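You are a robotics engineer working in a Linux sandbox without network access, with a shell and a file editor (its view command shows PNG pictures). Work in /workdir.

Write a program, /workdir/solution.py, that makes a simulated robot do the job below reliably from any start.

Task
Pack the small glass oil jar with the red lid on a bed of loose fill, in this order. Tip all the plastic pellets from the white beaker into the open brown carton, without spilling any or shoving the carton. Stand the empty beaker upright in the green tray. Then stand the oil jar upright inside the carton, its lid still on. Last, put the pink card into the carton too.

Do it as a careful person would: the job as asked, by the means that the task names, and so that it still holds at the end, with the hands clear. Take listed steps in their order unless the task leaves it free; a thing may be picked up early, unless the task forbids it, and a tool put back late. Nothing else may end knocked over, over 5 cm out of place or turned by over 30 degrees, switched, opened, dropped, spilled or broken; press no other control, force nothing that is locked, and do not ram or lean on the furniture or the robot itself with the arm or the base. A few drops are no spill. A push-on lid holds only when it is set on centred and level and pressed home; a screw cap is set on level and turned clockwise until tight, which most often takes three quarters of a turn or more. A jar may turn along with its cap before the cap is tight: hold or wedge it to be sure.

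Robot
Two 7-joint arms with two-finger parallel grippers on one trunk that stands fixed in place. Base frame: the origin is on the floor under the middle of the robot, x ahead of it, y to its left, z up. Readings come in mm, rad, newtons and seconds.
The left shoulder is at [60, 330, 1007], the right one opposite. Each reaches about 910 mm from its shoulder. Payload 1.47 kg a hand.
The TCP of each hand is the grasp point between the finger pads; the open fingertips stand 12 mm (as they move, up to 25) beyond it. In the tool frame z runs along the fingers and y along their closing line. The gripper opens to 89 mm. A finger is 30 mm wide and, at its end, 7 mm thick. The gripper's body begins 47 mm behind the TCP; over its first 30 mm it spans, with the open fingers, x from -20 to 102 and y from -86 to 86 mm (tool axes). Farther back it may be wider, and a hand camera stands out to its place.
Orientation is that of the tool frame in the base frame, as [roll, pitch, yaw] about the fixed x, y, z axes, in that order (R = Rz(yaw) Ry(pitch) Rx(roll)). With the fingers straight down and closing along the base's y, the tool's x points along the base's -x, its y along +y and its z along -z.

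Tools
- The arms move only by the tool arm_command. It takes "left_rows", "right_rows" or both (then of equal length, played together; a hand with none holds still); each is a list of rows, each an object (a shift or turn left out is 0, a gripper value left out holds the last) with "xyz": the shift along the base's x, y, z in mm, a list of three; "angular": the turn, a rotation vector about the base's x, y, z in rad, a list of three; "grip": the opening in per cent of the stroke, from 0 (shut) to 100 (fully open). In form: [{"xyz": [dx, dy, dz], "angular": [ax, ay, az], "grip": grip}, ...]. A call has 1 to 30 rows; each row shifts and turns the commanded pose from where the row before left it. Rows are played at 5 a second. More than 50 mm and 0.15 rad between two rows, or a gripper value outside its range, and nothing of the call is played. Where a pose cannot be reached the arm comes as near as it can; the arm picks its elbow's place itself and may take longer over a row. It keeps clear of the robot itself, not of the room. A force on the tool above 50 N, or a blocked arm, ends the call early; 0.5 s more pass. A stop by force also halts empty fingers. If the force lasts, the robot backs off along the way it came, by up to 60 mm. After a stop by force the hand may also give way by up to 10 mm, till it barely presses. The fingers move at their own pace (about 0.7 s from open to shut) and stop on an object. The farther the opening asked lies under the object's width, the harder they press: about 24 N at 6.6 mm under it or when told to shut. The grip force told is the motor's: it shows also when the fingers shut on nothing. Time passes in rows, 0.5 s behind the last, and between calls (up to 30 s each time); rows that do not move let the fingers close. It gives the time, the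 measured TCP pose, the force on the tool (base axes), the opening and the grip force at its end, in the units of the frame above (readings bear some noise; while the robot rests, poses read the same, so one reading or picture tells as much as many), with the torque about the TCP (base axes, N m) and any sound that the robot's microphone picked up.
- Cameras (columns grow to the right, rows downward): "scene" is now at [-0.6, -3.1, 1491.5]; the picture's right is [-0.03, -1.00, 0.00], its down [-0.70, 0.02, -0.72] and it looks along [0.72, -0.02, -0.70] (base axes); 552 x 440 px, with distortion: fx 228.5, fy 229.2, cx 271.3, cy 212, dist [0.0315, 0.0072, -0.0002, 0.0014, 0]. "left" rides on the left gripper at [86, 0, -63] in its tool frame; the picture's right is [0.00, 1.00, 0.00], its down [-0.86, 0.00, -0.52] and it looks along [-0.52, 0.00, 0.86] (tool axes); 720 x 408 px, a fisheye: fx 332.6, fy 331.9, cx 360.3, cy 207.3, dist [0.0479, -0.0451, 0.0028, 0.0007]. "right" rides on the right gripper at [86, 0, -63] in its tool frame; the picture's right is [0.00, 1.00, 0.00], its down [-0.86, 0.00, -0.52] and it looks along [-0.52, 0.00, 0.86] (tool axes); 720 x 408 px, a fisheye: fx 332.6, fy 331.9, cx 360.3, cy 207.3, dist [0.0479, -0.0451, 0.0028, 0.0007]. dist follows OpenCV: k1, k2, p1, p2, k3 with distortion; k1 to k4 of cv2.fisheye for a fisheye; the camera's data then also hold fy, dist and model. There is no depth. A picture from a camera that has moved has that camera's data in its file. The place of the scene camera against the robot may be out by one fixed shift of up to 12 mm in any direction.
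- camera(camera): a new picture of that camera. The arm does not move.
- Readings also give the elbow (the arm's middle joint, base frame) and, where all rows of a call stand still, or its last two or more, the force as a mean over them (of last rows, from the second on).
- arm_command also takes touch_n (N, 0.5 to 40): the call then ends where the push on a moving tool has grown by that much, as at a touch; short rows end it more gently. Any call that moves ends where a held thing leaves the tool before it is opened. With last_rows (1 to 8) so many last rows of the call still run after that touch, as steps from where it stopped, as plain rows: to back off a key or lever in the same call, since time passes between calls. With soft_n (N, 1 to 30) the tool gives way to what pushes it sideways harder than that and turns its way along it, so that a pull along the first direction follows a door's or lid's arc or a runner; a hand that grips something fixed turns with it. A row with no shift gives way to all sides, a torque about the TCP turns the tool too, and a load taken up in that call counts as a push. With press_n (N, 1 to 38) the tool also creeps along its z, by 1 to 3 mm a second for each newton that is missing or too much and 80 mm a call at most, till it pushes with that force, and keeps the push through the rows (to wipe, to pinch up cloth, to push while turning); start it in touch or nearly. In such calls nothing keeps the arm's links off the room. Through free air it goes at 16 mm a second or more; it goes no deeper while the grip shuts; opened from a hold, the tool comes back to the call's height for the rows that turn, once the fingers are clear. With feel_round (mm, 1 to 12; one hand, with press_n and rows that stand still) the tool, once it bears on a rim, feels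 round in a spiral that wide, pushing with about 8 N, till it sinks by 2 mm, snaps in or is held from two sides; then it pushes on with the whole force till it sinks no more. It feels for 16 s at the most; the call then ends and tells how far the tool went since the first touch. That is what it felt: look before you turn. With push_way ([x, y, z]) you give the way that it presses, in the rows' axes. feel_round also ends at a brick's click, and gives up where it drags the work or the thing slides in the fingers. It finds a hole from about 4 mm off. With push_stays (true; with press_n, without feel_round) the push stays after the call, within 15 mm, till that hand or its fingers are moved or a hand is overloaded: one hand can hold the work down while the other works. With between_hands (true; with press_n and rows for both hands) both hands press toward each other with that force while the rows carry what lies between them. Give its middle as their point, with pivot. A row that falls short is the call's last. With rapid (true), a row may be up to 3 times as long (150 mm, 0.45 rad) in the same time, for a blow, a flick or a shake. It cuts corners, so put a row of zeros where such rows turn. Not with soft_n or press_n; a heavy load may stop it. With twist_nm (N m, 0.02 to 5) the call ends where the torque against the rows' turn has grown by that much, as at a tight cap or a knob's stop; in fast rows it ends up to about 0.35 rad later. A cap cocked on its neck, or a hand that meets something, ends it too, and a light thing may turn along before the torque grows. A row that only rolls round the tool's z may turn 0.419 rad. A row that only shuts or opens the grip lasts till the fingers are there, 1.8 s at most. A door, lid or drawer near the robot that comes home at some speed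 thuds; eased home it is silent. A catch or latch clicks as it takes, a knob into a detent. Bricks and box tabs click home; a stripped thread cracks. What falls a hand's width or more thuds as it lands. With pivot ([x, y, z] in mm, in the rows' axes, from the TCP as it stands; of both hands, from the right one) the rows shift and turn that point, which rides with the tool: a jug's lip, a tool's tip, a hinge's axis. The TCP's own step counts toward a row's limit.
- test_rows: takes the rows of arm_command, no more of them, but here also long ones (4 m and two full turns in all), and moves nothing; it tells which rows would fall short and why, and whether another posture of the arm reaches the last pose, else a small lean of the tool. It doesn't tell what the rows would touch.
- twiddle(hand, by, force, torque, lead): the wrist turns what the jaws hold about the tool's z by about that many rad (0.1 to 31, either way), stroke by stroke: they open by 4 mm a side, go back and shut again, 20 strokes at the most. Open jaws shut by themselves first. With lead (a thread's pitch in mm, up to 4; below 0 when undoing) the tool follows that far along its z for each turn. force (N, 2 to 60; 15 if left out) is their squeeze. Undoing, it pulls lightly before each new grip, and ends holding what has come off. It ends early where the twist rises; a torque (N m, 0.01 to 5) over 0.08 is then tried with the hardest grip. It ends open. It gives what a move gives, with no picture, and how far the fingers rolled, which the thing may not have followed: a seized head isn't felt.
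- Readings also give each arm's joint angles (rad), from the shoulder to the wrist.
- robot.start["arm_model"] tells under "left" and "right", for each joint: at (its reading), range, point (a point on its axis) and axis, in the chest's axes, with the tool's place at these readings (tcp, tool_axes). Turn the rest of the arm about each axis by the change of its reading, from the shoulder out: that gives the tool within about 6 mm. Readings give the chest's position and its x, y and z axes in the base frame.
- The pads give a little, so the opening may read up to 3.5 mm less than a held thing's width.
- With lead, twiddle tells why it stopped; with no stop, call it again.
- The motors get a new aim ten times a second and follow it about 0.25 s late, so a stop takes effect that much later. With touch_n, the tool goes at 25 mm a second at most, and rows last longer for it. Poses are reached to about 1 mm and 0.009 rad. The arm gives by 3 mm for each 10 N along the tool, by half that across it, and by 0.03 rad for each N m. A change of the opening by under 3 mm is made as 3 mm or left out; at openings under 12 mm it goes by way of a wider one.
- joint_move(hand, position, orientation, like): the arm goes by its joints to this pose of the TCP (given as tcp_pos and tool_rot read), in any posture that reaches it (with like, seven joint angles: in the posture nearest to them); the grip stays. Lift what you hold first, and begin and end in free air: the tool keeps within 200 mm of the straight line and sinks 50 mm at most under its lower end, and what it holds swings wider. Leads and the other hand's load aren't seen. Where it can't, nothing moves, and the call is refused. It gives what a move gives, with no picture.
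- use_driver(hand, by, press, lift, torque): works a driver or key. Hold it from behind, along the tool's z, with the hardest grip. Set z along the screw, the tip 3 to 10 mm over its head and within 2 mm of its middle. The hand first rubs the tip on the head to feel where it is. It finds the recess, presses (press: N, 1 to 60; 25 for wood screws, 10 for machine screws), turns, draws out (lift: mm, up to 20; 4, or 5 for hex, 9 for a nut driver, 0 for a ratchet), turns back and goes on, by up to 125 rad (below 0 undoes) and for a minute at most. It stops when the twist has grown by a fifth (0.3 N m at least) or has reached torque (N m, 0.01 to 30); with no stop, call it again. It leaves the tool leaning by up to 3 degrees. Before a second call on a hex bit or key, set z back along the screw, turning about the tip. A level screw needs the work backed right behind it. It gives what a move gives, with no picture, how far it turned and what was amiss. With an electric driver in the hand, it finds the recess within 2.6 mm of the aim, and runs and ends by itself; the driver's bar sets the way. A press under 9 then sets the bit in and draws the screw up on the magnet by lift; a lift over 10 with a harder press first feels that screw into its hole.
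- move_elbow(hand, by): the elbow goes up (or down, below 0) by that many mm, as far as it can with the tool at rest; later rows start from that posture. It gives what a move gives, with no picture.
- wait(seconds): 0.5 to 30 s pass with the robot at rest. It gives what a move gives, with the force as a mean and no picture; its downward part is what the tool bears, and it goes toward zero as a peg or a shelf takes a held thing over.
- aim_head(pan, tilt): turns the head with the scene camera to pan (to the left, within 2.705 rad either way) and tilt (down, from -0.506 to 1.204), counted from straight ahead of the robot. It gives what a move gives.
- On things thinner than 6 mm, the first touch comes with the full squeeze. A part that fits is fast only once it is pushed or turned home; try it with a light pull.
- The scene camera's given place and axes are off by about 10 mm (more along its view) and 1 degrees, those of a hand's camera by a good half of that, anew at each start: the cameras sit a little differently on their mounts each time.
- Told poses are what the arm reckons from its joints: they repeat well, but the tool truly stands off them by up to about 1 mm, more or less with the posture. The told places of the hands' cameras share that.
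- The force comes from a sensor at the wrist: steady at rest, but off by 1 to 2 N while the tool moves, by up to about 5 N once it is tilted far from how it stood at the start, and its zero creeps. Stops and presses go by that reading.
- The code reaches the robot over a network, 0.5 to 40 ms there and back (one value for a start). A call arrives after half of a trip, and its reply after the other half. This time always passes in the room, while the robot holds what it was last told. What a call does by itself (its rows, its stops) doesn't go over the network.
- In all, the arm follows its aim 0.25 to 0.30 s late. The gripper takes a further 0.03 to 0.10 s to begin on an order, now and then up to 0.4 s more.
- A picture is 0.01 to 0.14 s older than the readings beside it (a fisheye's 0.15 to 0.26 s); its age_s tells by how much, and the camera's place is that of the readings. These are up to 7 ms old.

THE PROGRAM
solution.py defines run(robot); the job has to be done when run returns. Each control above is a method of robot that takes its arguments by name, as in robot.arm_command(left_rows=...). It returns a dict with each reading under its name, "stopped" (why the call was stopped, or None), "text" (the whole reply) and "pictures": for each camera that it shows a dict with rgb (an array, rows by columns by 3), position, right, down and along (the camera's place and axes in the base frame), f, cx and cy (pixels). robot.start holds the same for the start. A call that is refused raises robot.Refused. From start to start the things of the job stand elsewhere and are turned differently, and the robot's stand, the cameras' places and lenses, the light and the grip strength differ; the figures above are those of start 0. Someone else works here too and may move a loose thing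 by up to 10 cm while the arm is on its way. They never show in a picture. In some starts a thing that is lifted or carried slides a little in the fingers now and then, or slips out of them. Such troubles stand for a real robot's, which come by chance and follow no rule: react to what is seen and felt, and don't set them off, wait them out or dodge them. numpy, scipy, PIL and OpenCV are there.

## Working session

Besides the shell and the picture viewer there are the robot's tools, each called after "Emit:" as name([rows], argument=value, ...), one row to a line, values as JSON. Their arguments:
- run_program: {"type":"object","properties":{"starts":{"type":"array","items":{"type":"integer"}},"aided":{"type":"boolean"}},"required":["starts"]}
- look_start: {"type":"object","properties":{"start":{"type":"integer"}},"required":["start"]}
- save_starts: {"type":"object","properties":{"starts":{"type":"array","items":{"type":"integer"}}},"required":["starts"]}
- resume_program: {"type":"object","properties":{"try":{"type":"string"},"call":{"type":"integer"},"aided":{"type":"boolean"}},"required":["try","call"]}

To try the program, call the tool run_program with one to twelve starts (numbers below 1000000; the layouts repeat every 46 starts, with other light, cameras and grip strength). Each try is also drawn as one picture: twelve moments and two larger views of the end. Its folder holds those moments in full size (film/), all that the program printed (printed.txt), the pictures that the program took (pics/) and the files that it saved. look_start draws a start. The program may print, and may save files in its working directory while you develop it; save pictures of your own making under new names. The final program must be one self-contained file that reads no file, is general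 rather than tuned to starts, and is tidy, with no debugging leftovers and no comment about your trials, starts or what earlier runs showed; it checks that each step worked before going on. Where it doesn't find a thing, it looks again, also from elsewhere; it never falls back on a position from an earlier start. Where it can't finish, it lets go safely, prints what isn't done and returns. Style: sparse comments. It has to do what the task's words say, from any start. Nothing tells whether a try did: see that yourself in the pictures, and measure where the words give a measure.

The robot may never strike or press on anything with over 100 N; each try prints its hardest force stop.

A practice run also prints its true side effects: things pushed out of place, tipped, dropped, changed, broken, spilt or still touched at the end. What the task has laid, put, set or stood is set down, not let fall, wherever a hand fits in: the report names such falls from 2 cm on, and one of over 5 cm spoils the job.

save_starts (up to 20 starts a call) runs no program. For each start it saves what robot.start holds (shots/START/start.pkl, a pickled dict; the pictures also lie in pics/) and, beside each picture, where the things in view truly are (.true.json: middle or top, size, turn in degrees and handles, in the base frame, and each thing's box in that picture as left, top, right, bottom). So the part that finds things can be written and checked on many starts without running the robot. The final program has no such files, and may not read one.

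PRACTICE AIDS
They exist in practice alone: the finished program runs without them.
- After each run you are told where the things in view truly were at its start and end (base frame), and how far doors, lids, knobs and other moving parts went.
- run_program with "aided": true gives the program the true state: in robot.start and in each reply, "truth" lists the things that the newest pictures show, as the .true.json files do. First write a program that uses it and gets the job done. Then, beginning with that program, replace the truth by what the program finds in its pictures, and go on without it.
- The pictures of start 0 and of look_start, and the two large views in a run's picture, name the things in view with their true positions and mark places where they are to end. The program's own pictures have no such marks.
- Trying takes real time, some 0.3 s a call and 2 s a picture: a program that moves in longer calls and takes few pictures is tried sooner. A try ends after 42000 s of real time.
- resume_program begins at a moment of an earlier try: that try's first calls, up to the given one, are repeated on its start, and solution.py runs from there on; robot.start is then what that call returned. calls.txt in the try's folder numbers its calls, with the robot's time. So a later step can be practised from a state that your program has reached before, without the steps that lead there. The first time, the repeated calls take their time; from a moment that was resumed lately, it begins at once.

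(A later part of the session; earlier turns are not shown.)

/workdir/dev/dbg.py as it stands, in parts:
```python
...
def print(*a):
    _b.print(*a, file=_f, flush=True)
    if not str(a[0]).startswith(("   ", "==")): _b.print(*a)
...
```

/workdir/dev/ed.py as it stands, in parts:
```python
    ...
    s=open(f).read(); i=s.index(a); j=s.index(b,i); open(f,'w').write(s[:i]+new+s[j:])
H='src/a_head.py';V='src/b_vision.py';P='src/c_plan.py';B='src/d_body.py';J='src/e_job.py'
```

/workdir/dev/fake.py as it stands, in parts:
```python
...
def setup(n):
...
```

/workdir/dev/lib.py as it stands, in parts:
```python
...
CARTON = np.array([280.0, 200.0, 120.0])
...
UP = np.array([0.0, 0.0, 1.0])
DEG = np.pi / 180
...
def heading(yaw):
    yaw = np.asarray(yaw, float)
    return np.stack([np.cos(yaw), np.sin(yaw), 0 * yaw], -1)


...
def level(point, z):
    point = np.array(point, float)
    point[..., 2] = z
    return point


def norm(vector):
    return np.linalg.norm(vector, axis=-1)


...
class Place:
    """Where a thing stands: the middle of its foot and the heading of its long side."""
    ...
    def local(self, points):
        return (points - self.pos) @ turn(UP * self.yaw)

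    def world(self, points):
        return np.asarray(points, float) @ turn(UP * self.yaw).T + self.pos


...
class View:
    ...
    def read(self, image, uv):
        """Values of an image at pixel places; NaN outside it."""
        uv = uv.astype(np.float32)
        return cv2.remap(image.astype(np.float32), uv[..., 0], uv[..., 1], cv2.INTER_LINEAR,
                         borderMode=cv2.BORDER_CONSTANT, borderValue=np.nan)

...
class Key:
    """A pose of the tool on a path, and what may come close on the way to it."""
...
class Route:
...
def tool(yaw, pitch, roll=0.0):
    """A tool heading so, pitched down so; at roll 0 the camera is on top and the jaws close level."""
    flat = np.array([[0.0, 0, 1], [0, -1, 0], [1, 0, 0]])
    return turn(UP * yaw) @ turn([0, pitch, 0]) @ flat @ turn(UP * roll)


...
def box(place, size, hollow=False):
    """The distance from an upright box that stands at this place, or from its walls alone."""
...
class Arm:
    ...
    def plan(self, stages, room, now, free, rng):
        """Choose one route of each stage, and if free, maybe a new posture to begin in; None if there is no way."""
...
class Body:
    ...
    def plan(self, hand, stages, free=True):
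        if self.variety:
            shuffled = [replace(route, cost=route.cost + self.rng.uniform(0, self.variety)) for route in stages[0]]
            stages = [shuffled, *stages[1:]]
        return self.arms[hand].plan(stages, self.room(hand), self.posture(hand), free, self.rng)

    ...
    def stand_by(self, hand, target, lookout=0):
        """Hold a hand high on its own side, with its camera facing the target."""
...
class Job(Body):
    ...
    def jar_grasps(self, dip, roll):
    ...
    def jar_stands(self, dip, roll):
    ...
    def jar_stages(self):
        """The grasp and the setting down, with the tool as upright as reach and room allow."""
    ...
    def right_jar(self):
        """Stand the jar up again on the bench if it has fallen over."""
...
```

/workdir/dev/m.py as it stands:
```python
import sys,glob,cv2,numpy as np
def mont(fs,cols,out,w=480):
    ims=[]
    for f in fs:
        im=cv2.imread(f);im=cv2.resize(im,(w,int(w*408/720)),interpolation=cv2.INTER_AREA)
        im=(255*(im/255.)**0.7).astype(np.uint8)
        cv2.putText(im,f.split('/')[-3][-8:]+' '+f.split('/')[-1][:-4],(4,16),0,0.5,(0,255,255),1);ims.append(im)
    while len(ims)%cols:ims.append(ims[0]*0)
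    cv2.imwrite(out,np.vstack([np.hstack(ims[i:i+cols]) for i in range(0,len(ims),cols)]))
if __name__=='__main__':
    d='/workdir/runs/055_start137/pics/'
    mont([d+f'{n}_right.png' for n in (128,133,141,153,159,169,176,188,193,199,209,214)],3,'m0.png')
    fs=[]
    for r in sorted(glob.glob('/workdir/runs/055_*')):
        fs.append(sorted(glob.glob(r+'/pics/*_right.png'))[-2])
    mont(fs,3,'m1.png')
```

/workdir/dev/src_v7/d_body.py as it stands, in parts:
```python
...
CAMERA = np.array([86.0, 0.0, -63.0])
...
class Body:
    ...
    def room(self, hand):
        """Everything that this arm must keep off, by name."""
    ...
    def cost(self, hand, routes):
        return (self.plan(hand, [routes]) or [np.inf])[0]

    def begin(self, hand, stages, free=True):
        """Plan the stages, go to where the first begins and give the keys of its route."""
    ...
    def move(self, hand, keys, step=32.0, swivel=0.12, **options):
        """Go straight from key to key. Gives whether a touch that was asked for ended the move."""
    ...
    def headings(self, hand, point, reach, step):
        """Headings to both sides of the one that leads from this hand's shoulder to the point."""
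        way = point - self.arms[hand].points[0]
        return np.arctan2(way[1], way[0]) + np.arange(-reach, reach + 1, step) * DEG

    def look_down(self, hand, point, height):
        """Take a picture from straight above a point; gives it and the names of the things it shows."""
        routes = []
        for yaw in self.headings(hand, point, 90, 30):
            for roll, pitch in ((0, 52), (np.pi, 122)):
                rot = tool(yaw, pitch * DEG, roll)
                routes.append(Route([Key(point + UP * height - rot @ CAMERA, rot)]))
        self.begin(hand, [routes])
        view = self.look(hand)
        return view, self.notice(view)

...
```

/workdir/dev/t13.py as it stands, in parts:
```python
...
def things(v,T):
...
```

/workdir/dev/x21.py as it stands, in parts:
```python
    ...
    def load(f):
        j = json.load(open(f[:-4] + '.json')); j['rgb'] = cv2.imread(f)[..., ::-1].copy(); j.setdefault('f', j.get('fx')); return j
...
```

Emit:
run_program(starts=[194,195,196,197,198,199,200,201,202,203,204,205])

```text
start 194: the program ran to its end; ended at 322 s after 190 calls; force stops 0; side effects: none; picture: runs/068_start194/film.png
truly, at the start (base frame, mm): pellet beaker middle [685.0, -174.0, 785.0], turned -10.0 degrees; packing carton middle [511.0, 89.0, 780.0], turned 126.0 degrees; tray middle [796.0, -433.0, 737.0], turned -50.0 degrees; oil jar middle [650.0, 301.0, 782.0], turned -113.0 degrees; lot card middle [511.0, -187.0, 721.0], turned 135.0 degrees; lid middle [650.0, 301.0, 849.0], turned -113.0 degrees
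truly, at the end (base frame, mm): pellet beaker middle [802.0, -432.0, 789.0], turned -48.0 degrees; packing carton middle [511.0, 89.0, 780.0], turned 126.0 degrees; tray middle [796.0, -433.0, 737.0], turned -50.0 degrees; oil jar middle [544.0, 39.0, 798.0], turned -143.0 degrees; lot card middle [471.0, 153.0, 726.0], turned -149.0 degrees; lid middle [545.0, 39.0, 864.0], turned -143.0 degrees; work lamp plug middle [677.0, 455.0, 860.0], turned 45.0 degrees
While putting the card into the carton: the card was moved.
Done.

start 195: the program ran to its end; ended at 280 s after 157 calls; force stops 0; side effects: none; picture: runs/068_start195/film.png
truly, at the start (base frame, mm): pellet beaker middle [695.0, -46.0, 785.0], turned 45.0 degrees; packing carton middle [570.0, 151.0, 780.0], turned -41.0 degrees; tray middle [781.0, -280.0, 737.0], turned 120.0 degrees; oil jar middle [614.0, 405.0, 782.0], turned 84.0 degrees; lot card middle [509.0, -85.0, 721.0], turned -135.0 degrees
truly, at the end (base frame, mm): pellet beaker middle [786.0, -276.0, 789.0], turned 9.0 degrees; packing carton middle [570.0, 151.0, 780.0], turned -41.0 degrees; tray middle [781.0, -280.0, 737.0], turned 120.0 degrees; oil jar middle [610.0, 107.0, 798.0], turned 50.0 degrees; lot card middle [521.0, 194.0, 726.0], turned -53.0 degrees; lid middle [610.0, 106.0, 864.0], turned 50.0 degrees
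Done.

start 196: the program ran to its end; ended at 279 s after 161 calls; force stops 0; side effects: none; picture: runs/068_start196/film.png
truly, at the start (base frame, mm): pellet beaker middle [735.0, -124.0, 785.0], turned -147.0 degrees; packing carton middle [451.0, 74.0, 780.0], turned -124.0 degrees; tray middle [799.0, -304.0, 737.0], turned -135.0 degrees; oil jar middle [715.0, 285.0, 782.0], turned -69.0 degrees; lot card middle [617.0, -192.0, 721.0], turned 155.0 degrees
truly, at the end (base frame, mm): pellet beaker middle [771.0, -337.0, 789.0], turned -167.0 degrees; packing carton middle [451.0, 74.0, 780.0], turned -124.0 degrees; tray middle [799.0, -304.0, 737.0], turned -135.0 degrees; oil jar middle [489.0, 132.0, 798.0], turned -101.0 degrees; lot card middle [396.0, 21.0, 726.0], turned -39.0 degrees; lid middle [489.0, 132.0, 865.0], turned -101.0 degrees
Done.

start 197: the program ran to its end; ended at 328 s after 191 calls; force stops 0; side effects: none; picture: runs/068_start197/film.png
truly, at the start (base frame, mm): pellet beaker middle [588.0, -3.0, 785.0], turned 51.0 degrees; packing carton middle [401.0, 132.0, 780.0], turned -130.0 degrees; tray middle [835.0, -367.0, 737.0], turned 134.0 degrees; oil jar middle [641.0, 244.0, 782.0], turned 168.0 degrees; lot card middle [535.0, -152.0, 721.0], turned 129.0 degrees; lid middle [641.0, 244.0, 849.0], turned 168.0 degrees
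truly, at the end (base frame, mm): pellet beaker middle [843.0, -366.0, 789.0], turned -9.0 degrees; packing carton middle [401.0, 132.0, 780.0], turned -130.0 degrees; tray middle [835.0, -367.0, 737.0], turned 134.0 degrees; oil jar middle [447.0, 193.0, 798.0], turned -166.0 degrees; lot card middle [369.0, 119.0, 733.0], turned 144.0 degrees; lid middle [448.0, 193.0, 864.0], turned -166.0 degrees; work lamp plug middle [641.0, 490.0, 860.0], turned 45.0 degrees
Done.

start 198: the program ran to its end; ended at 281 s after 156 calls; force stops 0; side effects: none; picture: runs/068_start198/film.png
truly, at the start (base frame, mm): pellet beaker middle [718.0, -117.0, 785.0], turned -5.0 degrees; packing carton middle [491.0, 39.0, 780.0], turned 22.0 degrees; tray middle [816.0, -322.0, 737.0], turned -53.0 degrees; oil jar middle [752.0, 328.0, 782.0], turned -52.0 degrees; lot card middle [566.0, -164.0, 721.0], turned 37.0 degrees
truly, at the end (base frame, mm): pellet beaker middle [819.0, -322.0, 789.0], turned -18.0 degrees; packing carton middle [491.0, 39.0, 780.0], turned 22.0 degrees; tray middle [816.0, -322.0, 737.0], turned -53.0 degrees; oil jar middle [544.0, 60.0, 798.0], turned -64.0 degrees; lot card middle [427.0, 10.0, 730.0], turned -158.0 degrees; lid middle [544.0, 60.0, 864.0], turned -64.0 degrees
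Done.

start 199: the program ran to its end; ended at 293 s after 162 calls; force stops 0; side effects: lot card was let fall 2 cm into its place; picture: runs/068_start199/film.png
truly, at the start (base frame, mm): pellet beaker middle [703.0, -147.0, 785.0], turned -23.0 degrees; packing carton middle [460.0, 148.0, 780.0], turned -43.0 degrees; tray middle [838.0, -317.0, 737.0], turned 123.0 degrees; oil jar middle [752.0, 384.0, 782.0], turned 22.0 degrees; lot card middle [573.0, -83.0, 721.0], turned 17.0 degrees
truly, at the end (base frame, mm): pellet beaker middle [840.0, -316.0, 789.0], turned -49.0 degrees; packing carton middle [461.0, 147.0, 780.0], turned -43.0 degrees; tray middle [838.0, -317.0, 737.0], turned 123.0 degrees; oil jar middle [407.0, 193.0, 798.0], turned -63.0 degrees; lot card middle [481.0, 136.0, 731.0], turned 57.0 degrees; lid middle [408.0, 193.0, 865.0], turned -63.0 degrees
Done.

start 200: the program ran to its end; ended at 287 s after 163 calls; force stops 0; side effects: none; picture: runs/068_start200/film.png
truly, at the start (base frame, mm): pellet beaker middle [704.0, -131.0, 785.0], turned 26.0 degrees; packing carton middle [518.0, 62.0, 780.0], turned 82.0 degrees; tray middle [856.0, -381.0, 737.0], turned 112.0 degrees; oil jar middle [692.0, 244.0, 782.0], turned -115.0 degrees; lot card middle [625.0, -223.0, 721.0], turned 155.0 degrees; lid middle [692.0, 244.0, 849.0], turned -115.0 degrees
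truly, at the end (base frame, mm): pellet beaker middle [860.0, -380.0, 789.0], turned -35.0 degrees; packing carton middle [518.0, 62.0, 780.0], turned 82.0 degrees; tray middle [856.0, -381.0, 737.0], turned 112.0 degrees; oil jar middle [519.0, 125.0, 798.0], turned -99.0 degrees; lot card middle [535.0, 24.0, 731.0], turned 167.0 degrees; lid middle [519.0, 125.0, 864.0], turned -99.0 degrees
Done.

start 201: the program ran to its end; ended at 336 s after 197 calls; force stops 0; side effects: none; picture: runs/068_start201/film.png
truly, at the start (base frame, mm): pellet beaker middle [615.0, -72.0, 785.0], turned 164.0 degrees; packing carton middle [491.0, 146.0, 780.0], turned 71.0 degrees; tray middle [791.0, -370.0, 737.0], turned -63.0 degrees; oil jar middle [666.0, 361.0, 782.0], turned -98.0 degrees; lot card middle [503.0, -158.0, 721.0], turned 93.0 degrees
truly, at the end (base frame, mm): pellet beaker middle [795.0, -368.0, 789.0], turned 104.0 degrees; packing carton middle [491.0, 146.0, 780.0], turned 71.0 degrees; tray middle [791.0, -370.0, 737.0], turned -63.0 degrees; oil jar middle [492.0, 206.0, 798.0], turned 142.0 degrees; lot card middle [471.0, 68.0, 726.0], turned -15.0 degrees; lid middle [492.0, 206.0, 865.0], turned 142.0 degrees; work lamp plug middle [641.0, 490.0, 860.0], turned 45.0 degrees
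While standing the jar in the carton: the jar slid in the fingers.
Done.

start 202: the program ran to its end; ended at 282 s after 153 calls; force stops 0; side effects: none; picture: runs/068_start202/film.png
truly, at the start (base frame, mm): pellet beaker middle [636.0, 95.0, 785.0], turned -136.0 degrees; packing carton middle [462.0, 218.0, 780.0], turned 29.0 degrees; tray middle [836.0, -260.0, 737.0], turned -32.0 degrees; oil jar middle [753.0, 449.0, 782.0], turned -86.0 degrees; lot card middle [593.0, -108.0, 721.0], turned -24.0 degrees
truly, at the end (base frame, mm): pellet beaker middle [846.0, -255.0, 789.0], turned 179.0 degrees; packing carton middle [462.0, 218.0, 780.0], turned 29.0 degrees; tray middle [836.0, -260.0, 737.0], turned -32.0 degrees; oil jar middle [877.0, 583.0, 782.0], turned -99.0 degrees; lot card middle [593.0, -108.0, 721.0], turned -24.0 degrees
While standing the jar in the carton: stopped in row 7 (left hand): the held thing left the tool; the commanded pose is now the measured one.
While standing the jar in the carton: the left arm finds no clear way.
While standing the jar in the carton: the left arm finds no clear way.
While standing the jar in the carton: the left arm finds no clear way.
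While standing the jar in the carton: the left arm finds no clear way.
While standing the jar in the carton: the left arm finds no clear way.
While standing the jar in the carton: the left arm finds no clear way.
Not done: standing the jar in the carton; putting the card into the carton; making the last check.

start 203: the program ran to its end; ended at 363 s after 203 calls; force stops 0; side effects: none; picture: runs/068_start203/film.png
truly, at the start (base frame, mm): pellet beaker middle [635.0, -75.0, 785.0], turned -127.0 degrees; packing carton middle [441.0, 168.0, 780.0], turned -134.0 degrees; tray middle [837.0, -378.0, 737.0], turned -127.0 degrees; oil jar middle [584.0, 361.0, 782.0], turned -168.0 degrees; lot card middle [551.0, 6.0, 721.0], turned -130.0 degrees; lid middle [584.0, 361.0, 849.0], turned -168.0 degrees
truly, at the end (base frame, mm): pellet beaker middle [818.0, -413.0, 789.0], turned 167.0 degrees; packing carton middle [441.0, 168.0, 780.0], turned -134.0 degrees; tray middle [837.0, -378.0, 737.0], turned -127.0 degrees; oil jar middle [482.0, 221.0, 798.0], turned 152.0 degrees; lot card middle [421.0, 147.0, 732.0], turned 177.0 degrees; lid middle [482.0, 221.0, 864.0], turned 152.0 degrees
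While standing the jar in the carton: the jar slid in the fingers.
Done.

start 204: the program ran to its end; ended at 279 s after 156 calls; force stops 0; side effects: none; picture: runs/068_start204/film.png
truly, at the start (base frame, mm): pellet beaker middle [604.0, 50.0, 785.0], turned 116.0 degrees; packing carton middle [417.0, 151.0, 780.0], turned 42.0 degrees; tray middle [814.0, -341.0, 737.0], turned 139.0 degrees; oil jar middle [783.0, 354.0, 782.0], turned -163.0 degrees; lot card middle [549.0, -131.0, 721.0], turned -132.0 degrees
truly, at the end (base frame, mm): pellet beaker middle [816.0, -341.0, 789.0], turned 51.0 degrees; packing carton middle [417.0, 151.0, 780.0], turned 42.0 degrees; tray middle [814.0, -341.0, 737.0], turned 139.0 degrees; oil jar middle [465.0, 196.0, 798.0], turned -134.0 degrees; lot card middle [391.0, 82.0, 731.0], turned 36.0 degrees; lid middle [464.0, 196.0, 864.0], turned -134.0 degrees
Done.

start 205: the program ran to its end; ended at 288 s after 162 calls; force stops 0; side effects: lot card was let fall 2 cm into its place; picture: runs/068_start205/film.png
truly, at the start (base frame, mm): pellet beaker middle [714.0, -92.0, 785.0], turned -135.0 degrees; packing carton middle [539.0, 128.0, 780.0], turned -120.0 degrees; tray middle [835.0, -312.0, 737.0], turned 142.0 degrees; oil jar middle [716.0, 348.0, 782.0], turned 150.0 degrees; lot card middle [634.0, -206.0, 721.0], turned 82.0 degrees
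truly, at the end (base frame, mm): pellet beaker middle [839.0, -310.0, 789.0], turned -160.0 degrees; packing carton middle [539.0, 128.0, 780.0], turned -120.0 degrees; tray middle [835.0, -312.0, 737.0], turned 142.0 degrees; oil jar middle [568.0, 196.0, 798.0], turned 68.0 degrees; lot card middle [496.0, 97.0, 732.0], turned 110.0 degrees; lid middle [568.0, 196.0, 864.0], turned 68.0 degrees
Done.
```

View /workdir/runs/068_start202/film.png

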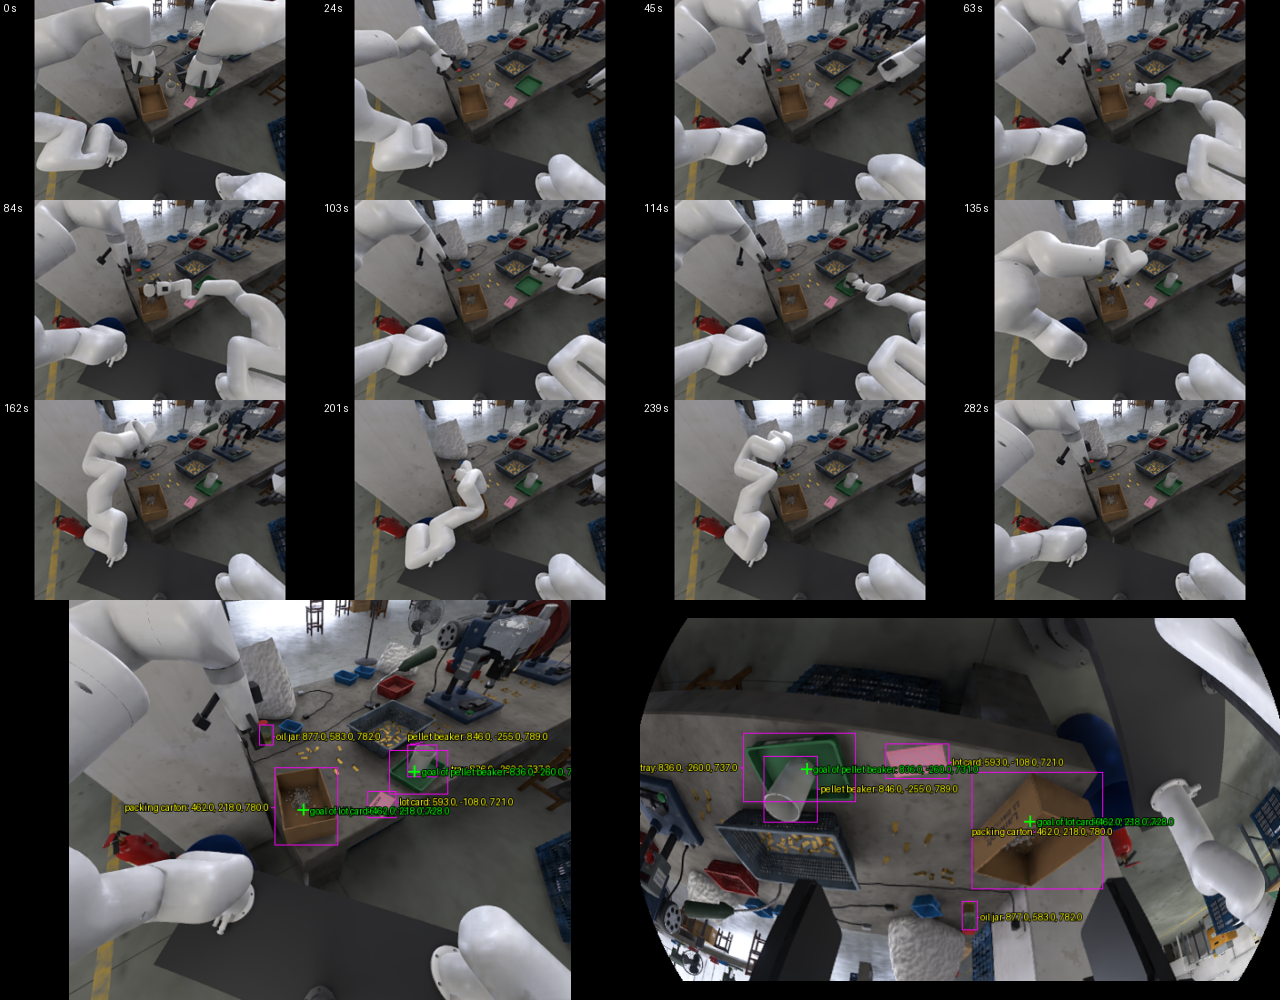

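```bash
cd /workdir/runs/068_start202; sed -n '72,200p' calls.txt | tr '\n' ';'; echo; python - <<'E'
import json,glob
for f in sorted(glob.glob('pics/*.json')):
    j=json.load(open(f)); print(f[5:], j.get('position'), j.get('along'))
E
```

```text
72 127.4 s joint_move;73 129.2 s joint_move;74 132.7 s arm_command;75 133.8 s wait;76 133.8 s camera;77 134.9 s arm_command;78 135.9 s wait;79 135.9 s camera;80 137.0 s wait;81 137.1 s camera;82 144.5 s arm_command;83 145.5 s wait;84 145.5 s camera;85 148.0 s arm_command;86 149.0 s wait;87 149.0 s camera;88 151.2 s arm_command;89 153.1 s arm_command;90 154.2 s arm_command;91 156.4 s arm_command;92 157.5 s wait;93 159.0 s arm_command;94 160.9 s arm_command;95 161.9 s wait;96 161.9 s camera;97 163.7 s joint_move;98 165.2 s joint_move;99 166.2 s wait;100 166.2 s camera;101 178.0 s arm_command;102 180.3 s arm_command;103 183.7 s arm_command;104 185.4 s arm_command;105 186.5 s arm_command;106 189.2 s arm_command;107 198.1 s arm_command;108 200.6 s arm_command;109 206.4 s arm_command;110 207.9 s arm_command;111 209.7 s arm_command;112 211.6 s arm_command;113 212.6 s arm_command;114 214.7 s arm_command;115 215.8 s wait;116 215.8 s camera;117 217.7 s joint_move;118 218.7 s wait;119 218.7 s camera;120 223.8 s arm_command;121 226.1 s arm_command;122 229.4 s arm_command;123 231.3 s arm_command;124 232.4 s arm_command;125 235.2 s arm_command;126 238.5 s joint_move;127 240.0 s joint_move;128 241.4 s joint_move;129 242.8 s joint_move;130 243.9 s joint_move;131 245.1 s joint_move;132 247.6 s arm_command;133 253.8 s arm_command;134 254.9 s arm_command;135 256.7 s arm_command;136 258.6 s arm_command;137 259.6 s arm_command;138 261.1 s wait;139 262.0 s arm_command;140 263.6 s wait;141 264.5 s arm_command;142 266.0 s wait;143 266.9 s arm_command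;144 268.5 s wait;145 269.4 s arm_command;146 270.9 s wait;147 271.9 s arm_command;148 273.4 s wait;149 276.0 s joint_move;150 277.3 s joint_move;151 279.1 s joint_move;152 280.7 s joint_move;153 282.3 s arm_command;
000_left.json [257.0, 187.7, 1199.8] [0.5195, 0.0004, -0.8544]
000_right.json [231.0, -44.3, 1219.1] [0.5172, 0.0009, -0.8558]
000_scene.json [-12.3, 24.6, 1479.5] [0.6055, 0.1657, -0.7784]
002_left.json [257.1, 187.7, 1199.8] [0.5195, 0.0003, -0.8544]
004_right.json [231.0, -44.3, 1219.1] [0.5172, 0.0008, -0.8558]
008_right.json [560.6, -94.9, 1040.7] [-0.0088, 0.0187, -0.9998]
015_right.json [319.3, -380.3, 1210.7] [0.4517, 0.5113, -0.7311]
019_left.json [467.3, 303.5, 1150.4] [-0.0002, -0.0142, -0.9999]
026_left.json [320.5, 379.0, 1210.6] [0.3748, -0.2869, -0.8816]
030_right.json [319.6, -380.3, 1210.7] [0.4516, 0.5113, -0.7311]
038_right.json [651.0, -43.6, 1035.5] [-0.0841, 0.7271, -0.6814]
042_right.json [650.1, -25.2, 905.8] [-0.084, 0.7272, -0.6813]
045_right.json [646.1, 16.6, 897.6] [-0.0841, 0.7271, -0.6813]
054_left.json [320.6, 379.0, 1210.6] [0.3748, -0.2869, -0.8816]
056_right.json [438.6, 169.1, 1050.5] [-0.2682, 0.677, -0.6853]
069_right.json [439.5, 169.6, 1050.5] [-0.2675, 0.6776, -0.6851]
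074_left.json [320.0, 378.6, 1210.0] [0.5245, -0.6331, -0.5693]
076_right.json [813.1, -291.4, 1054.5] [0.464, 0.5609, -0.6857]
087_right.json [765.6, -348.7, 1049.0] [0.4733, 0.5634, -0.6771]
095_left.json [461.9, 216.2, 1111.3] [0.0048, 0.0178, -0.9999]
099_left.json [462.0, 216.2, 1111.2] [0.0048, 0.0178, -0.9999]
101_right.json [319.4, -380.0, 1210.8] [0.1724, 0.7187, -0.6736]
105_left.json [762.7, 459.0, 1060.6] [-0.0633, -0.1787, -0.9819]
108_left.json [767.9, 480.2, 969.0] [-0.0632, -0.179, -0.9818]
119_left.json [755.2, 444.5, 1140.2] [0.0426, 0.113, -0.9927]
123_left.json [856.1, 580.6, 1050.4] [0.0767, 0.0875, -0.9932]
143_left.json [683.4, 441.2, 1139.6] [0.0938, 0.0842, -0.992]
146_left.json [704.0, 498.6, 1050.2] [0.0303, 0.1189, -0.9924]
```

```bash
cd /workdir/dev; python - <<'E'
from m import mont
mont(['../runs/068_start202/pics/'+x+'_left.png' for x in ['105','108','119','123','143','146']],2,'/tmp/a.png',640)
E
cat t47.py
```

```text
"""Recovery of a fallen jar, kinematics only."""
from fake import *
import sys,time
np.set_printoptions(precision=0,suppress=True,linewidth=200)
def one(s,a):
    j=setup(s);L='left';c=j.things['carton'];j.things['beaker']=Place(level(j.things['tray'].pos,724))
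    j.jar_home=j.things['jar'].pos
    jar=Place(level(j.jar_home+160*heading(a*DEG),748),(a+180)*DEG);pts=jar.world([(x,0,0) for x in (0,40,80,133)])
    if box(c,CARTON)(pts).min()<28 or j.bench.local(jar.world([70,0,0]))[0]<15 or j.room(L)['plug'](pts).min()<28:return None
    j.stand_by('right',c.pos);j.stand_by(L,c.pos)
    st={'jar':jar,'up':False};log=[];t=time.time()
    j.look_down=lambda h,p,ht:(None,['jar'] if st['up'] else [])
    lib.find_fallen_jar=lambda v,near:st['jar']
    brass=j.bench.world([(275,520,0),(265,570,0),(315,590,0),(350,575,0),(420,420,0),(400,340,0)])[:,:2]
    def bare(v,sp):
        l=j.bench.local(sp);jp=st['jar'].world([(x,0,0) for x in (0,40,80,133)])
        return (abs(l[:,1]-600-.16*l[:,0])>45)&(norm(sp[:,None,:2]-brass).min(1)>52)&(box(c,CARTON)(sp)>60)&(norm(sp[:,None,:2]-jp[:,:2]).min(1)>50)
    lib.bare=bare
    j.holds=lambda h,n:True
    def lower(h,z,f):
        pos,rot=j.aims[h];j.move(h,[Key(level(pos,z),rot)])
    j.lower=lower
    _lift,_rel=j.lift,j.release
    def lift(h,n,sq,top):
        p,R=j.aims[h];st['rel']=((st['jar'].pos-p)@R,heading(st['jar'].yaw)@R);_lift(h,n,sq,top);log.append('g%.0f'%(np.arcsin(st['rel'][1][2])/DEG))
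    def rel(h,o,keys):
        p,R=j.aims[h];ax=R@st['rel'][1];lid=p+R@st['rel'][0];st['up']=ax[2]<-.99
        assert st['up'] or abs(ax[2])<.02,ax
        st['jar']=Place(lid,np.arctan2(ax[1],ax[0]));log.append(('UP' if st['up'] else 'lay')+'%.0f'%norm((p-j.jar_home)[:2]));_rel(h,o,keys)
    j.lift,j.release=lift,rel
    j.things['jar']=Place(j.jar_home,doubt=np.inf)
    for k in range(3):
        try:j.right_jar();break
        except Trouble as e:log.append('!'+str(e)[:22])
    print(s,a,'reach',round(norm((jar.world([57,0,0])-j.arms[L].points[0])[:2])),'gap',round(box(c,CARTON)(pts).min()-28),'OK' if st['up'] else 'FAIL',*log,f'cpu {time.time()-t:.0f}',flush=True)
for s in eval(sys.argv[1]):
    for a in eval(sys.argv[2]) if len(sys.argv)>2 else range(s*17%60,360,60):one(s,a)
```

View /tmp/a.png

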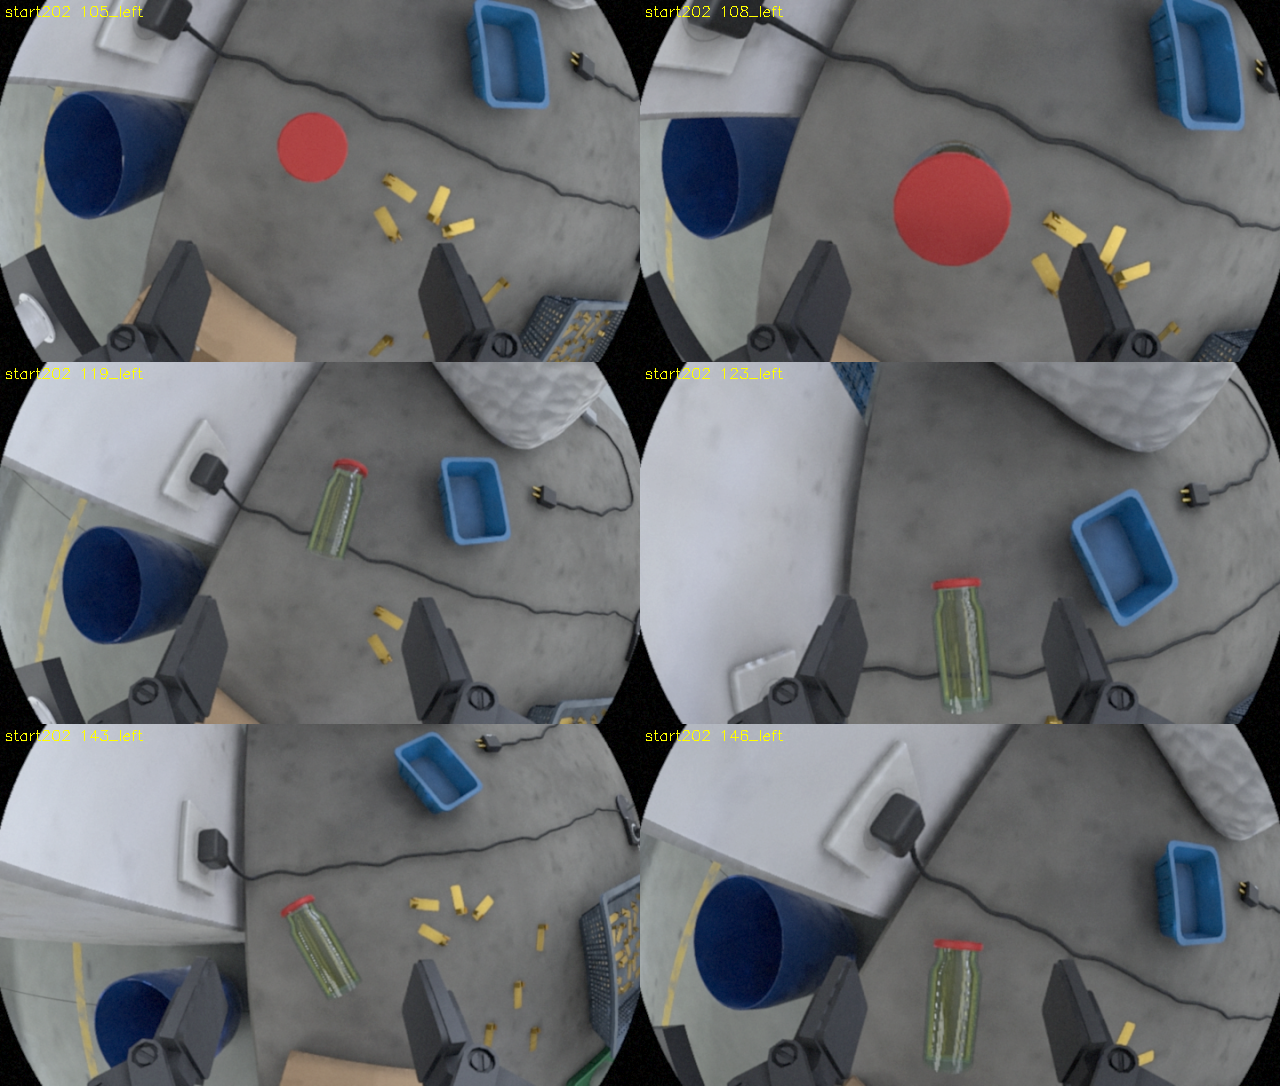

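```bash
cd /workdir/dev; cat fake.py; cat > t53.py <<'E'
from fake import *
import sys,time
np.set_printoptions(precision=0,suppress=True,linewidth=200)
s=202%46
j=setup(s);L='left';c=j.things['carton'];j.things['beaker']=Place(level(j.things['tray'].pos,724))
home=j.things['jar'].pos;print(home,c.pos)
j.stand_by('right',c.pos);j.stand_by(L,c.pos)
j.bed=np.array([66.,0,13])
for p in [(877,583),(850,520),(900,450),(930,380),(820,600),(800,560),(760,560)]:
    j.things['jar']=Place(np.array([*p,720.]))
    out=[]
    for dip in (90,70,50,30):
        for roll in (0,np.pi):
            b=j.plan(L,[j.jar_grasps(dip*DEG,roll)]);b2=j.plan(L,[j.jar_grasps(dip*DEG,roll),j.jar_stands(dip*DEG,roll)])
            out.append(f'{dip}/{roll:.0f}:'+('-' if not b else f'{b[0]:.1f}')+'/'+('-' if not b2 else f'{b2[0]:.1f}'))
    print(p,round(norm((j.things['jar'].pos-j.arms[L].points[0])[:2])),*out,flush=True)
E
python t53.py
```

```text
"""Kinematic stand-in: perfect sight, no physics."""
import lib;from lib import *;import cam
N={'carton':'packing carton','tray':'tray','card':'lot card','jar':'oil jar','beaker':'pellet beaker'}
class FakeRobot:
    class Refused(Exception):pass
    def __init__(s,n):
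        s.start=cam.start(n);s.arms={h:Arm(s.start,h) for h in OTHER};s.q={h:np.array(s.start[h+'_joint angles']) for h in OTHER};s.w={h:88.8 for h in OTHER};s.t=0;s.trail=[]
    def reply(s,**k):
        r=dict(stopped=None,text='',t=s.t);r.update(k)
        for h in OTHER:
            p,R,_,_=s.arms[h].links(s.q[h][None]);r[h+'_tcp_pos']=p[0];r[h+'_tool_rot']=Rotation.from_matrix(R[0]).as_euler('xyz');r[h+'_joint angles']=s.q[h];r[h+'_gripper_width']=s.w[h]
        s.trail.append(r['right_tcp_pos'])
        return r
    def wait(s,seconds):s.t+=seconds;return s.reply()
    def joint_move(s,hand,position,orientation,like):
        s.t+=abs(s.q[hand]-like).max()/.75+.5;s.q[hand]=np.array(like);return s.reply()
    def arm_command(s,left_rows=None,right_rows=None,**k):
        h='left' if left_rows else 'right';a=s.arms[h];p,R,_,_=a.links(s.q[h][None])
        for row in left_rows or right_rows:
            if 'grip' in row:s.w[h]=row['grip']*.888
            p=p+row.get('xyz',np.zeros(3));R=turn(row.get('angular',np.zeros(3)))@R
            s.q[h]=a.solve(s.q[h][None],p,R,3)[0][0];s.t+=.2
        s.t+=.5
        return s.reply()
def setup(n):
    r=FakeRobot(n);j=Job(r);T=cam.truth(n);j.leeway=float(__import__('os').environ.get('LEE',12))
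    b=find_bench(View(r.start['pictures']['scene']));ax,ay=heading(-45*DEG),heading(45*DEG)
    y=round((b.world([300,0,0])@ay+10-35)/50)*50+35;x=round((b.world([0,250,0])@ax+20-13)/50)*50+13
    for t in cam.alltruth(n):
        if t['name']=='brass contact' and abs(t['yaw']+142)<1.5:d=np.array(t['centre'])-(742,64,727);x=113+d@ax;y=235+d@ay
    import pickle;BT=pickle.load(open('bench_truth.pkl','rb'));BT.update({15:(113,285),12:(164,235),0:(112,235)});u,v=BT[n%46];x,y=round((u-112)/50)*50+112,round((v-235)/50)*50+235
    j.bench=Place(level(x*ax+y*ay,720),-45*DEG)
    j.things={k:Place(level(T[v]['centre'],720),0. if k in('jar','beaker') else T[v]['yaw']*DEG,3.) for k,v in N.items()}
    return j
[753. 449. 720.] [462. 218. 720.]
(877, 583) 855 90/0:-/- 90/3:-/- 70/0:-/- 70/3:-/- 50/0:-/- 50/3:-/- 30/0:0.8/2.0 30/3:0.9/2.7
(850, 520) 813 90/0:-/- 90/3:-/- 70/0:-/- 70/3:-/- 50/0:0.3/0.6 50/3:0.5/0.8 30/0:0.1/1.1 30/3:0.4/2.1
(900, 450) 849 90/0:-/- 90/3:-/- 70/0:-/- 70/3:-/- 50/0:0.7/- 50/3:1.1/- 30/0:0.1/1.2 30/3:0.5/2.2
(930, 380) 872 90/0:-/- 90/3:-/- 70/0:-/- 70/3:-/- 50/0:-/- 50/3:-/- 30/0:0.7/1.9 30/3:0.7/2.6
(820, 600) 807 90/0:-/- 90/3:-/- 70/0:-/- 70/3:-/- 50/0:2.0/- 50/3:2.2/- 30/0:1.2/2.2 30/3:1.5/3.2
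(800, 560) 775 90/0:-/- 90/3:-/- 70/0:-/- 70/3:-/- 50/0:0.6/0.9 50/3:1.0/1.3 30/0:0.1/1.2 30/3:0.4/2.2
(760, 560) 737 90/0:-/- 90/3:-/- 70/0:-/- 70/3:-/- 50/0:1.9/2.2 50/3:2.2/2.5 30/0:1.5/2.5 30/3:1.9/3.6
```

```bash
cd /workdir/dev; cp -r src src_v8; python - <<'E'
def sub(path, old, new):
    s = open(path).read(); assert s.count(old) == 1, (path, old, s.count(old)); open(path, 'w').write(s.replace(old, new))
sub('src/d_body.py', '''        """Take a picture from straight above a point; gives it and the names of the things it shows."""
        routes = []
        for yaw in self.headings(hand, point, 90, 30):
            for roll, pitch in ((0, 52), (np.pi, 122)):
                rot = tool(yaw, pitch * DEG, roll)
                routes.append(Route([Key(point + UP * height - rot @ CAMERA, rot)]))
        self.begin(hand, [routes])
''', '''        """Take a picture from above a point, or from short of it; gives it and the names of the things it shows."""
        yaws = self.headings(hand, point, 90, 30)
        rots = [tool(yaw, pitch * DEG, roll) for yaw in yaws for roll, pitch in ((0, 52), (np.pi, 122))]
        for short in (0, 0, 70, 140, 210):
            eye = point + UP * height - short * heading(yaws.mean())
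            routes = [Route([Key(eye - rot @ CAMERA, rot)]) for rot in rots]
            if self.cost(hand, routes) < np.inf:
                break
        self.begin(hand, [routes])
'''.replace("(0, 0, 70", "(0, 70"))
E
./build.sh; cat > t54.py <<'E'
"""Recovery of a fallen jar up to the next grasp, kinematics only."""
from fake import *
import sys,time
np.set_printoptions(precision=0,suppress=True,linewidth=200)
def one(s,a):
    j=setup(s);L='left';c=j.things['carton'];j.things['beaker']=Place(level(j.things['tray'].pos,724))
    j.jar_home=j.things['jar'].pos
    jar=Place(level(j.jar_home+160*heading(a*DEG),748),(a+180)*DEG);pts=jar.world([(x,0,0) for x in (0,40,80,133)])
    if box(c,CARTON)(pts).min()<28 or j.bench.local(jar.world([70,0,0]))[0]<15 or j.room(L)['plug'](pts).min()<28:return None
    j.stand_by('right',c.pos);j.stand_by(L,c.pos)
    st={'jar':jar,'up':False};log=[];t=time.time()
    j.look=lambda h:None
    def notice(v,*a,**k):
        if st['up']:j.things['jar']=Place(level(st['jar'].pos,720),0.,3.);return ['jar']
        return []
    j.notice=notice
    lib.find_fallen_jar=lambda v,near:st['jar']
    brass=j.bench.world([(275,520,0),(265,570,0),(315,590,0),(350,575,0),(420,420,0),(400,340,0)])[:,:2]
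    def bare(v,sp):
        l=j.bench.local(sp);jp=st['jar'].world([(x,0,0) for x in (0,40,80,133)])
        return (abs(l[:,1]-600-.16*l[:,0])>45)&(norm(sp[:,None,:2]-brass).min(1)>52)&(box(c,CARTON)(sp)>60)&(norm(sp[:,None,:2]-jp[:,:2]).min(1)>50)
    lib.bare=bare
    j.holds=lambda h,n:True
    def lower(h,z,f):
        pos,rot=j.aims[h];j.move(h,[Key(level(pos,z),rot)])
    j.lower=lower
    _lift,_rel=j.lift,j.release
    def lift(h,n,sq,top):
        p,R=j.aims[h];st['rel']=((st['jar'].pos-p)@R,heading(st['jar'].yaw)@R);_lift(h,n,sq,top);log.append('g%.0f'%(np.arcsin(st['rel'][1][2])/DEG))
    def rel(h,o,keys):
        p,R=j.aims[h];ax=R@st['rel'][1];lid=p+R@st['rel'][0];st['up']=ax[2]<-.99
        assert st['up'] or abs(ax[2])<.02,ax
        st['jar']=Place(lid,np.arctan2(ax[1],ax[0]));log.append(('UP' if st['up'] else 'lay')+'%.0f/r%.0f'%(norm((p-j.jar_home)[:2]),norm((p-j.arms[L].points[0])[:2])));_rel(h,o,keys)
    j.lift,j.release=lift,rel
    j.things['jar']=Place(j.jar_home,doubt=np.inf)
    sh=j.arms['right'].points[0]
    j.bed=max((np.array([66.*e,0,13]) for e in(-1,1)),key=lambda b:norm(c.world(b)-sh))
    ok=False
    for k in range(3):
        try:
            j.right_jar()
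            if st['up']:
                st_=j.jar_stages();j.begin(L,st_);log.append('dip%.0f'%(j.jar_grasp[0]/DEG));ok=True;break
        except Trouble as e:log.append('!'+str(e)[:22])
    print(s,a,'reach',round(norm((jar.world([57,0,0])-j.arms[L].points[0])[:2])),'gap',round(box(c,CARTON)(pts).min()-28),'OK' if ok else 'FAIL',*log,f'cpu {time.time()-t:.0f}',flush=True)
for s in eval(sys.argv[1]):
    for a in eval(sys.argv[2]) if len(sys.argv)>2 else range(s*17%60,360,60):one(s,a)
E
(timeout 570 python t54.py "range(0,46,4)" > a.txt 2>&1 &) ; timeout 570 python t54.py "range(2,46,4)" > b.txt 2>&1; sleep 3; cat a.txt b.txt
```

```text
0 0 reach 738 gap 103 OK g-20 lay2/r634 g15 UP67/r702 dip70 cpu 28
0 60 reach 688 gap 109 OK g3 UP67/r702 dip70 cpu 15
0 120 reach 585 gap 89 OK g3 UP31/r666 dip90 cpu 15
0 300 reach 696 gap 60 OK g-20 lay2/r634 g15 UP67/r702 dip70 cpu 43
4 8 reach 698 gap 181 OK g-20 lay72/r548 g30 UP41/r605 dip90 cpu 30
4 248 reach 538 gap 6 FAIL !the fallen jar is out  !the fallen jar is out  !the fallen jar is out  cpu 11
4 308 reach 641 gap 107 OK g3 UP106/r520 dip90 cpu 14
8 16 reach 731 gap 112 OK g-20 lay2/r629 g3 UP6/r626 dip90 cpu 29
8 76 reach 665 gap 112 OK g-20 lay2/r631 g3 UP6/r626 dip90 cpu 35
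8 136 reach 563 gap 89 OK g3 lay36/r649 g30 UP67/r636 dip70 cpu 22
8 316 reach 708 gap 86 OK g3 UP6/r626 dip90 cpu 9
12 24 reach 749 gap 178 OK g-20 lay2/r657 g3 UP77/r580 dip90 cpu 32
12 144 reach 572 gap 155 OK g30 UP5/r652 dip90 cpu 11
12 204 reach 568 gap 19 OK g3 UP6/r651 dip90 cpu 12
12 264 reach 661 gap 58 OK g15 UP6/r651 dip90 cpu 9
12 324 reach 746 gap 156 OK g-20 lay2/r655 g3 UP66/r717 dip70 cpu 32
16 32 reach 720 gap 78 OK g-20 lay70/r631 g3 UP67/r704 dip70 cpu 36
16 92 reach 629 gap 72 OK g-20 lay72/r704 g3 UP42/r611 dip90 cpu 30
16 152 reach 542 gap 49 OK g30 UP32/r669 dip90 cpu 8
16 272 reach 663 gap 33 FAIL !the fallen jar is out  !the fallen jar is out  !the fallen jar is out  cpu 10
16 332 reach 735 gap 63 OK g-20 lay70/r597 g3 UP42/r611 dip90 cpu 29
20 40 reach 807 gap 267 OK g-35 lay111/r673 g15 UP108/r616 dip90 cpu 25
20 100 reach 716 gap 254 OK g-20 lay106/r673 g30 UP5/r721 dip70 cpu 30
20 160 reach 629 gap 165 OK g3 UP138/r848 dip30 cpu 13
20 220 reach 646 gap 80 OK g15 UP102/r783 dip50 cpu 9
2 274 reach 587 gap 7 OK !the fallen jar is out  g-20 lay109/r631 g3 UP105/r556 dip90 cpu 38
2 334 reach 669 gap 130 OK g3 UP72/r535 dip90 cpu 18
6 42 reach 552 gap 71 OK g3 UP67/r544 dip90 cpu 14
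6 282 reach 517 gap 0 FAIL !the fallen jar is out  !the fallen jar is out  !the fallen jar is out  cpu 9
6 342 reach 578 gap 49 OK g15 UP105/r558 dip90 cpu 8
10 50 reach 658 gap 135 OK g-20 lay36/r577 g3 UP102/r650 dip90 cpu 22
10 290 reach 638 gap 65 OK g3 UP102/r675 dip70 cpu 13
10 350 reach 693 gap 128 OK g-20 lay2/r589 g15 UP67/r627 dip90 cpu 29
14 58 reach 751 gap 220 OK g-20 lay38/r675 g3 UP104/r714 dip70 cpu 32
14 178 reach 589 gap 122 OK g30 UP5/r689 dip70 cpu 9
14 238 reach 644 gap 53 OK g3 UP139/r738 dip70 cpu 12
14 298 reach 746 gap 189 OK g-20 lay109/r614 g30 UP5/r689 dip70 cpu 37
14 358 reach 795 gap 214 OK g-35 lay38/r654 g3 UP72/r654 dip90 cpu 44
18 6 reach 806 gap 223 OK g-35 lay177/r677 g15 UP70/r690 dip70 cpu 28
18 66 reach 765 gap 220 OK g-20 lay106/r674 g30 UP5/r701 dip70 cpu 33
18 186 reach 600 gap 55 OK g30 UP5/r701 dip70 cpu 9
18 246 reach 652 gap 71 OK g15 UP138/r820 dip50 cpu 8
18 306 reach 754 gap 202 OK g-20 lay108/r611 g15 UP102/r774 dip50 cpu 26
22 14 reach 765 gap 107 OK g-20 lay2/r662 g3 lay0/r664 g30 UP70/r733 dip70 cpu 28
22 74 reach 703 gap 111 OK g-20 lay178/r698 g15 UP182/r761 dip70 cpu 23
22 134 reach 600 gap 92 OK g-20 lay106/r686 g30 UP70/r733 dip70 cpu 20
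22 254 reach 639 gap 14 FAIL !the fallen jar is out  !the fallen jar is out  !the fallen jar is out  cpu 8
22 314 reach 736 gap 84 OK g-20 lay106/r686 g30 UP70/r733 dip70 cpu 20
26 22 reach 669 gap 93 OK g3 UP102/r666 dip90 cpu 13
26 322 reach 652 gap 76 OK g15 UP68/r613 dip70 cpu 8
30 30 reach 787 gap 89 OK g-20 lay2/r693 g3 UP183/r761 dip70 cpu 14
```

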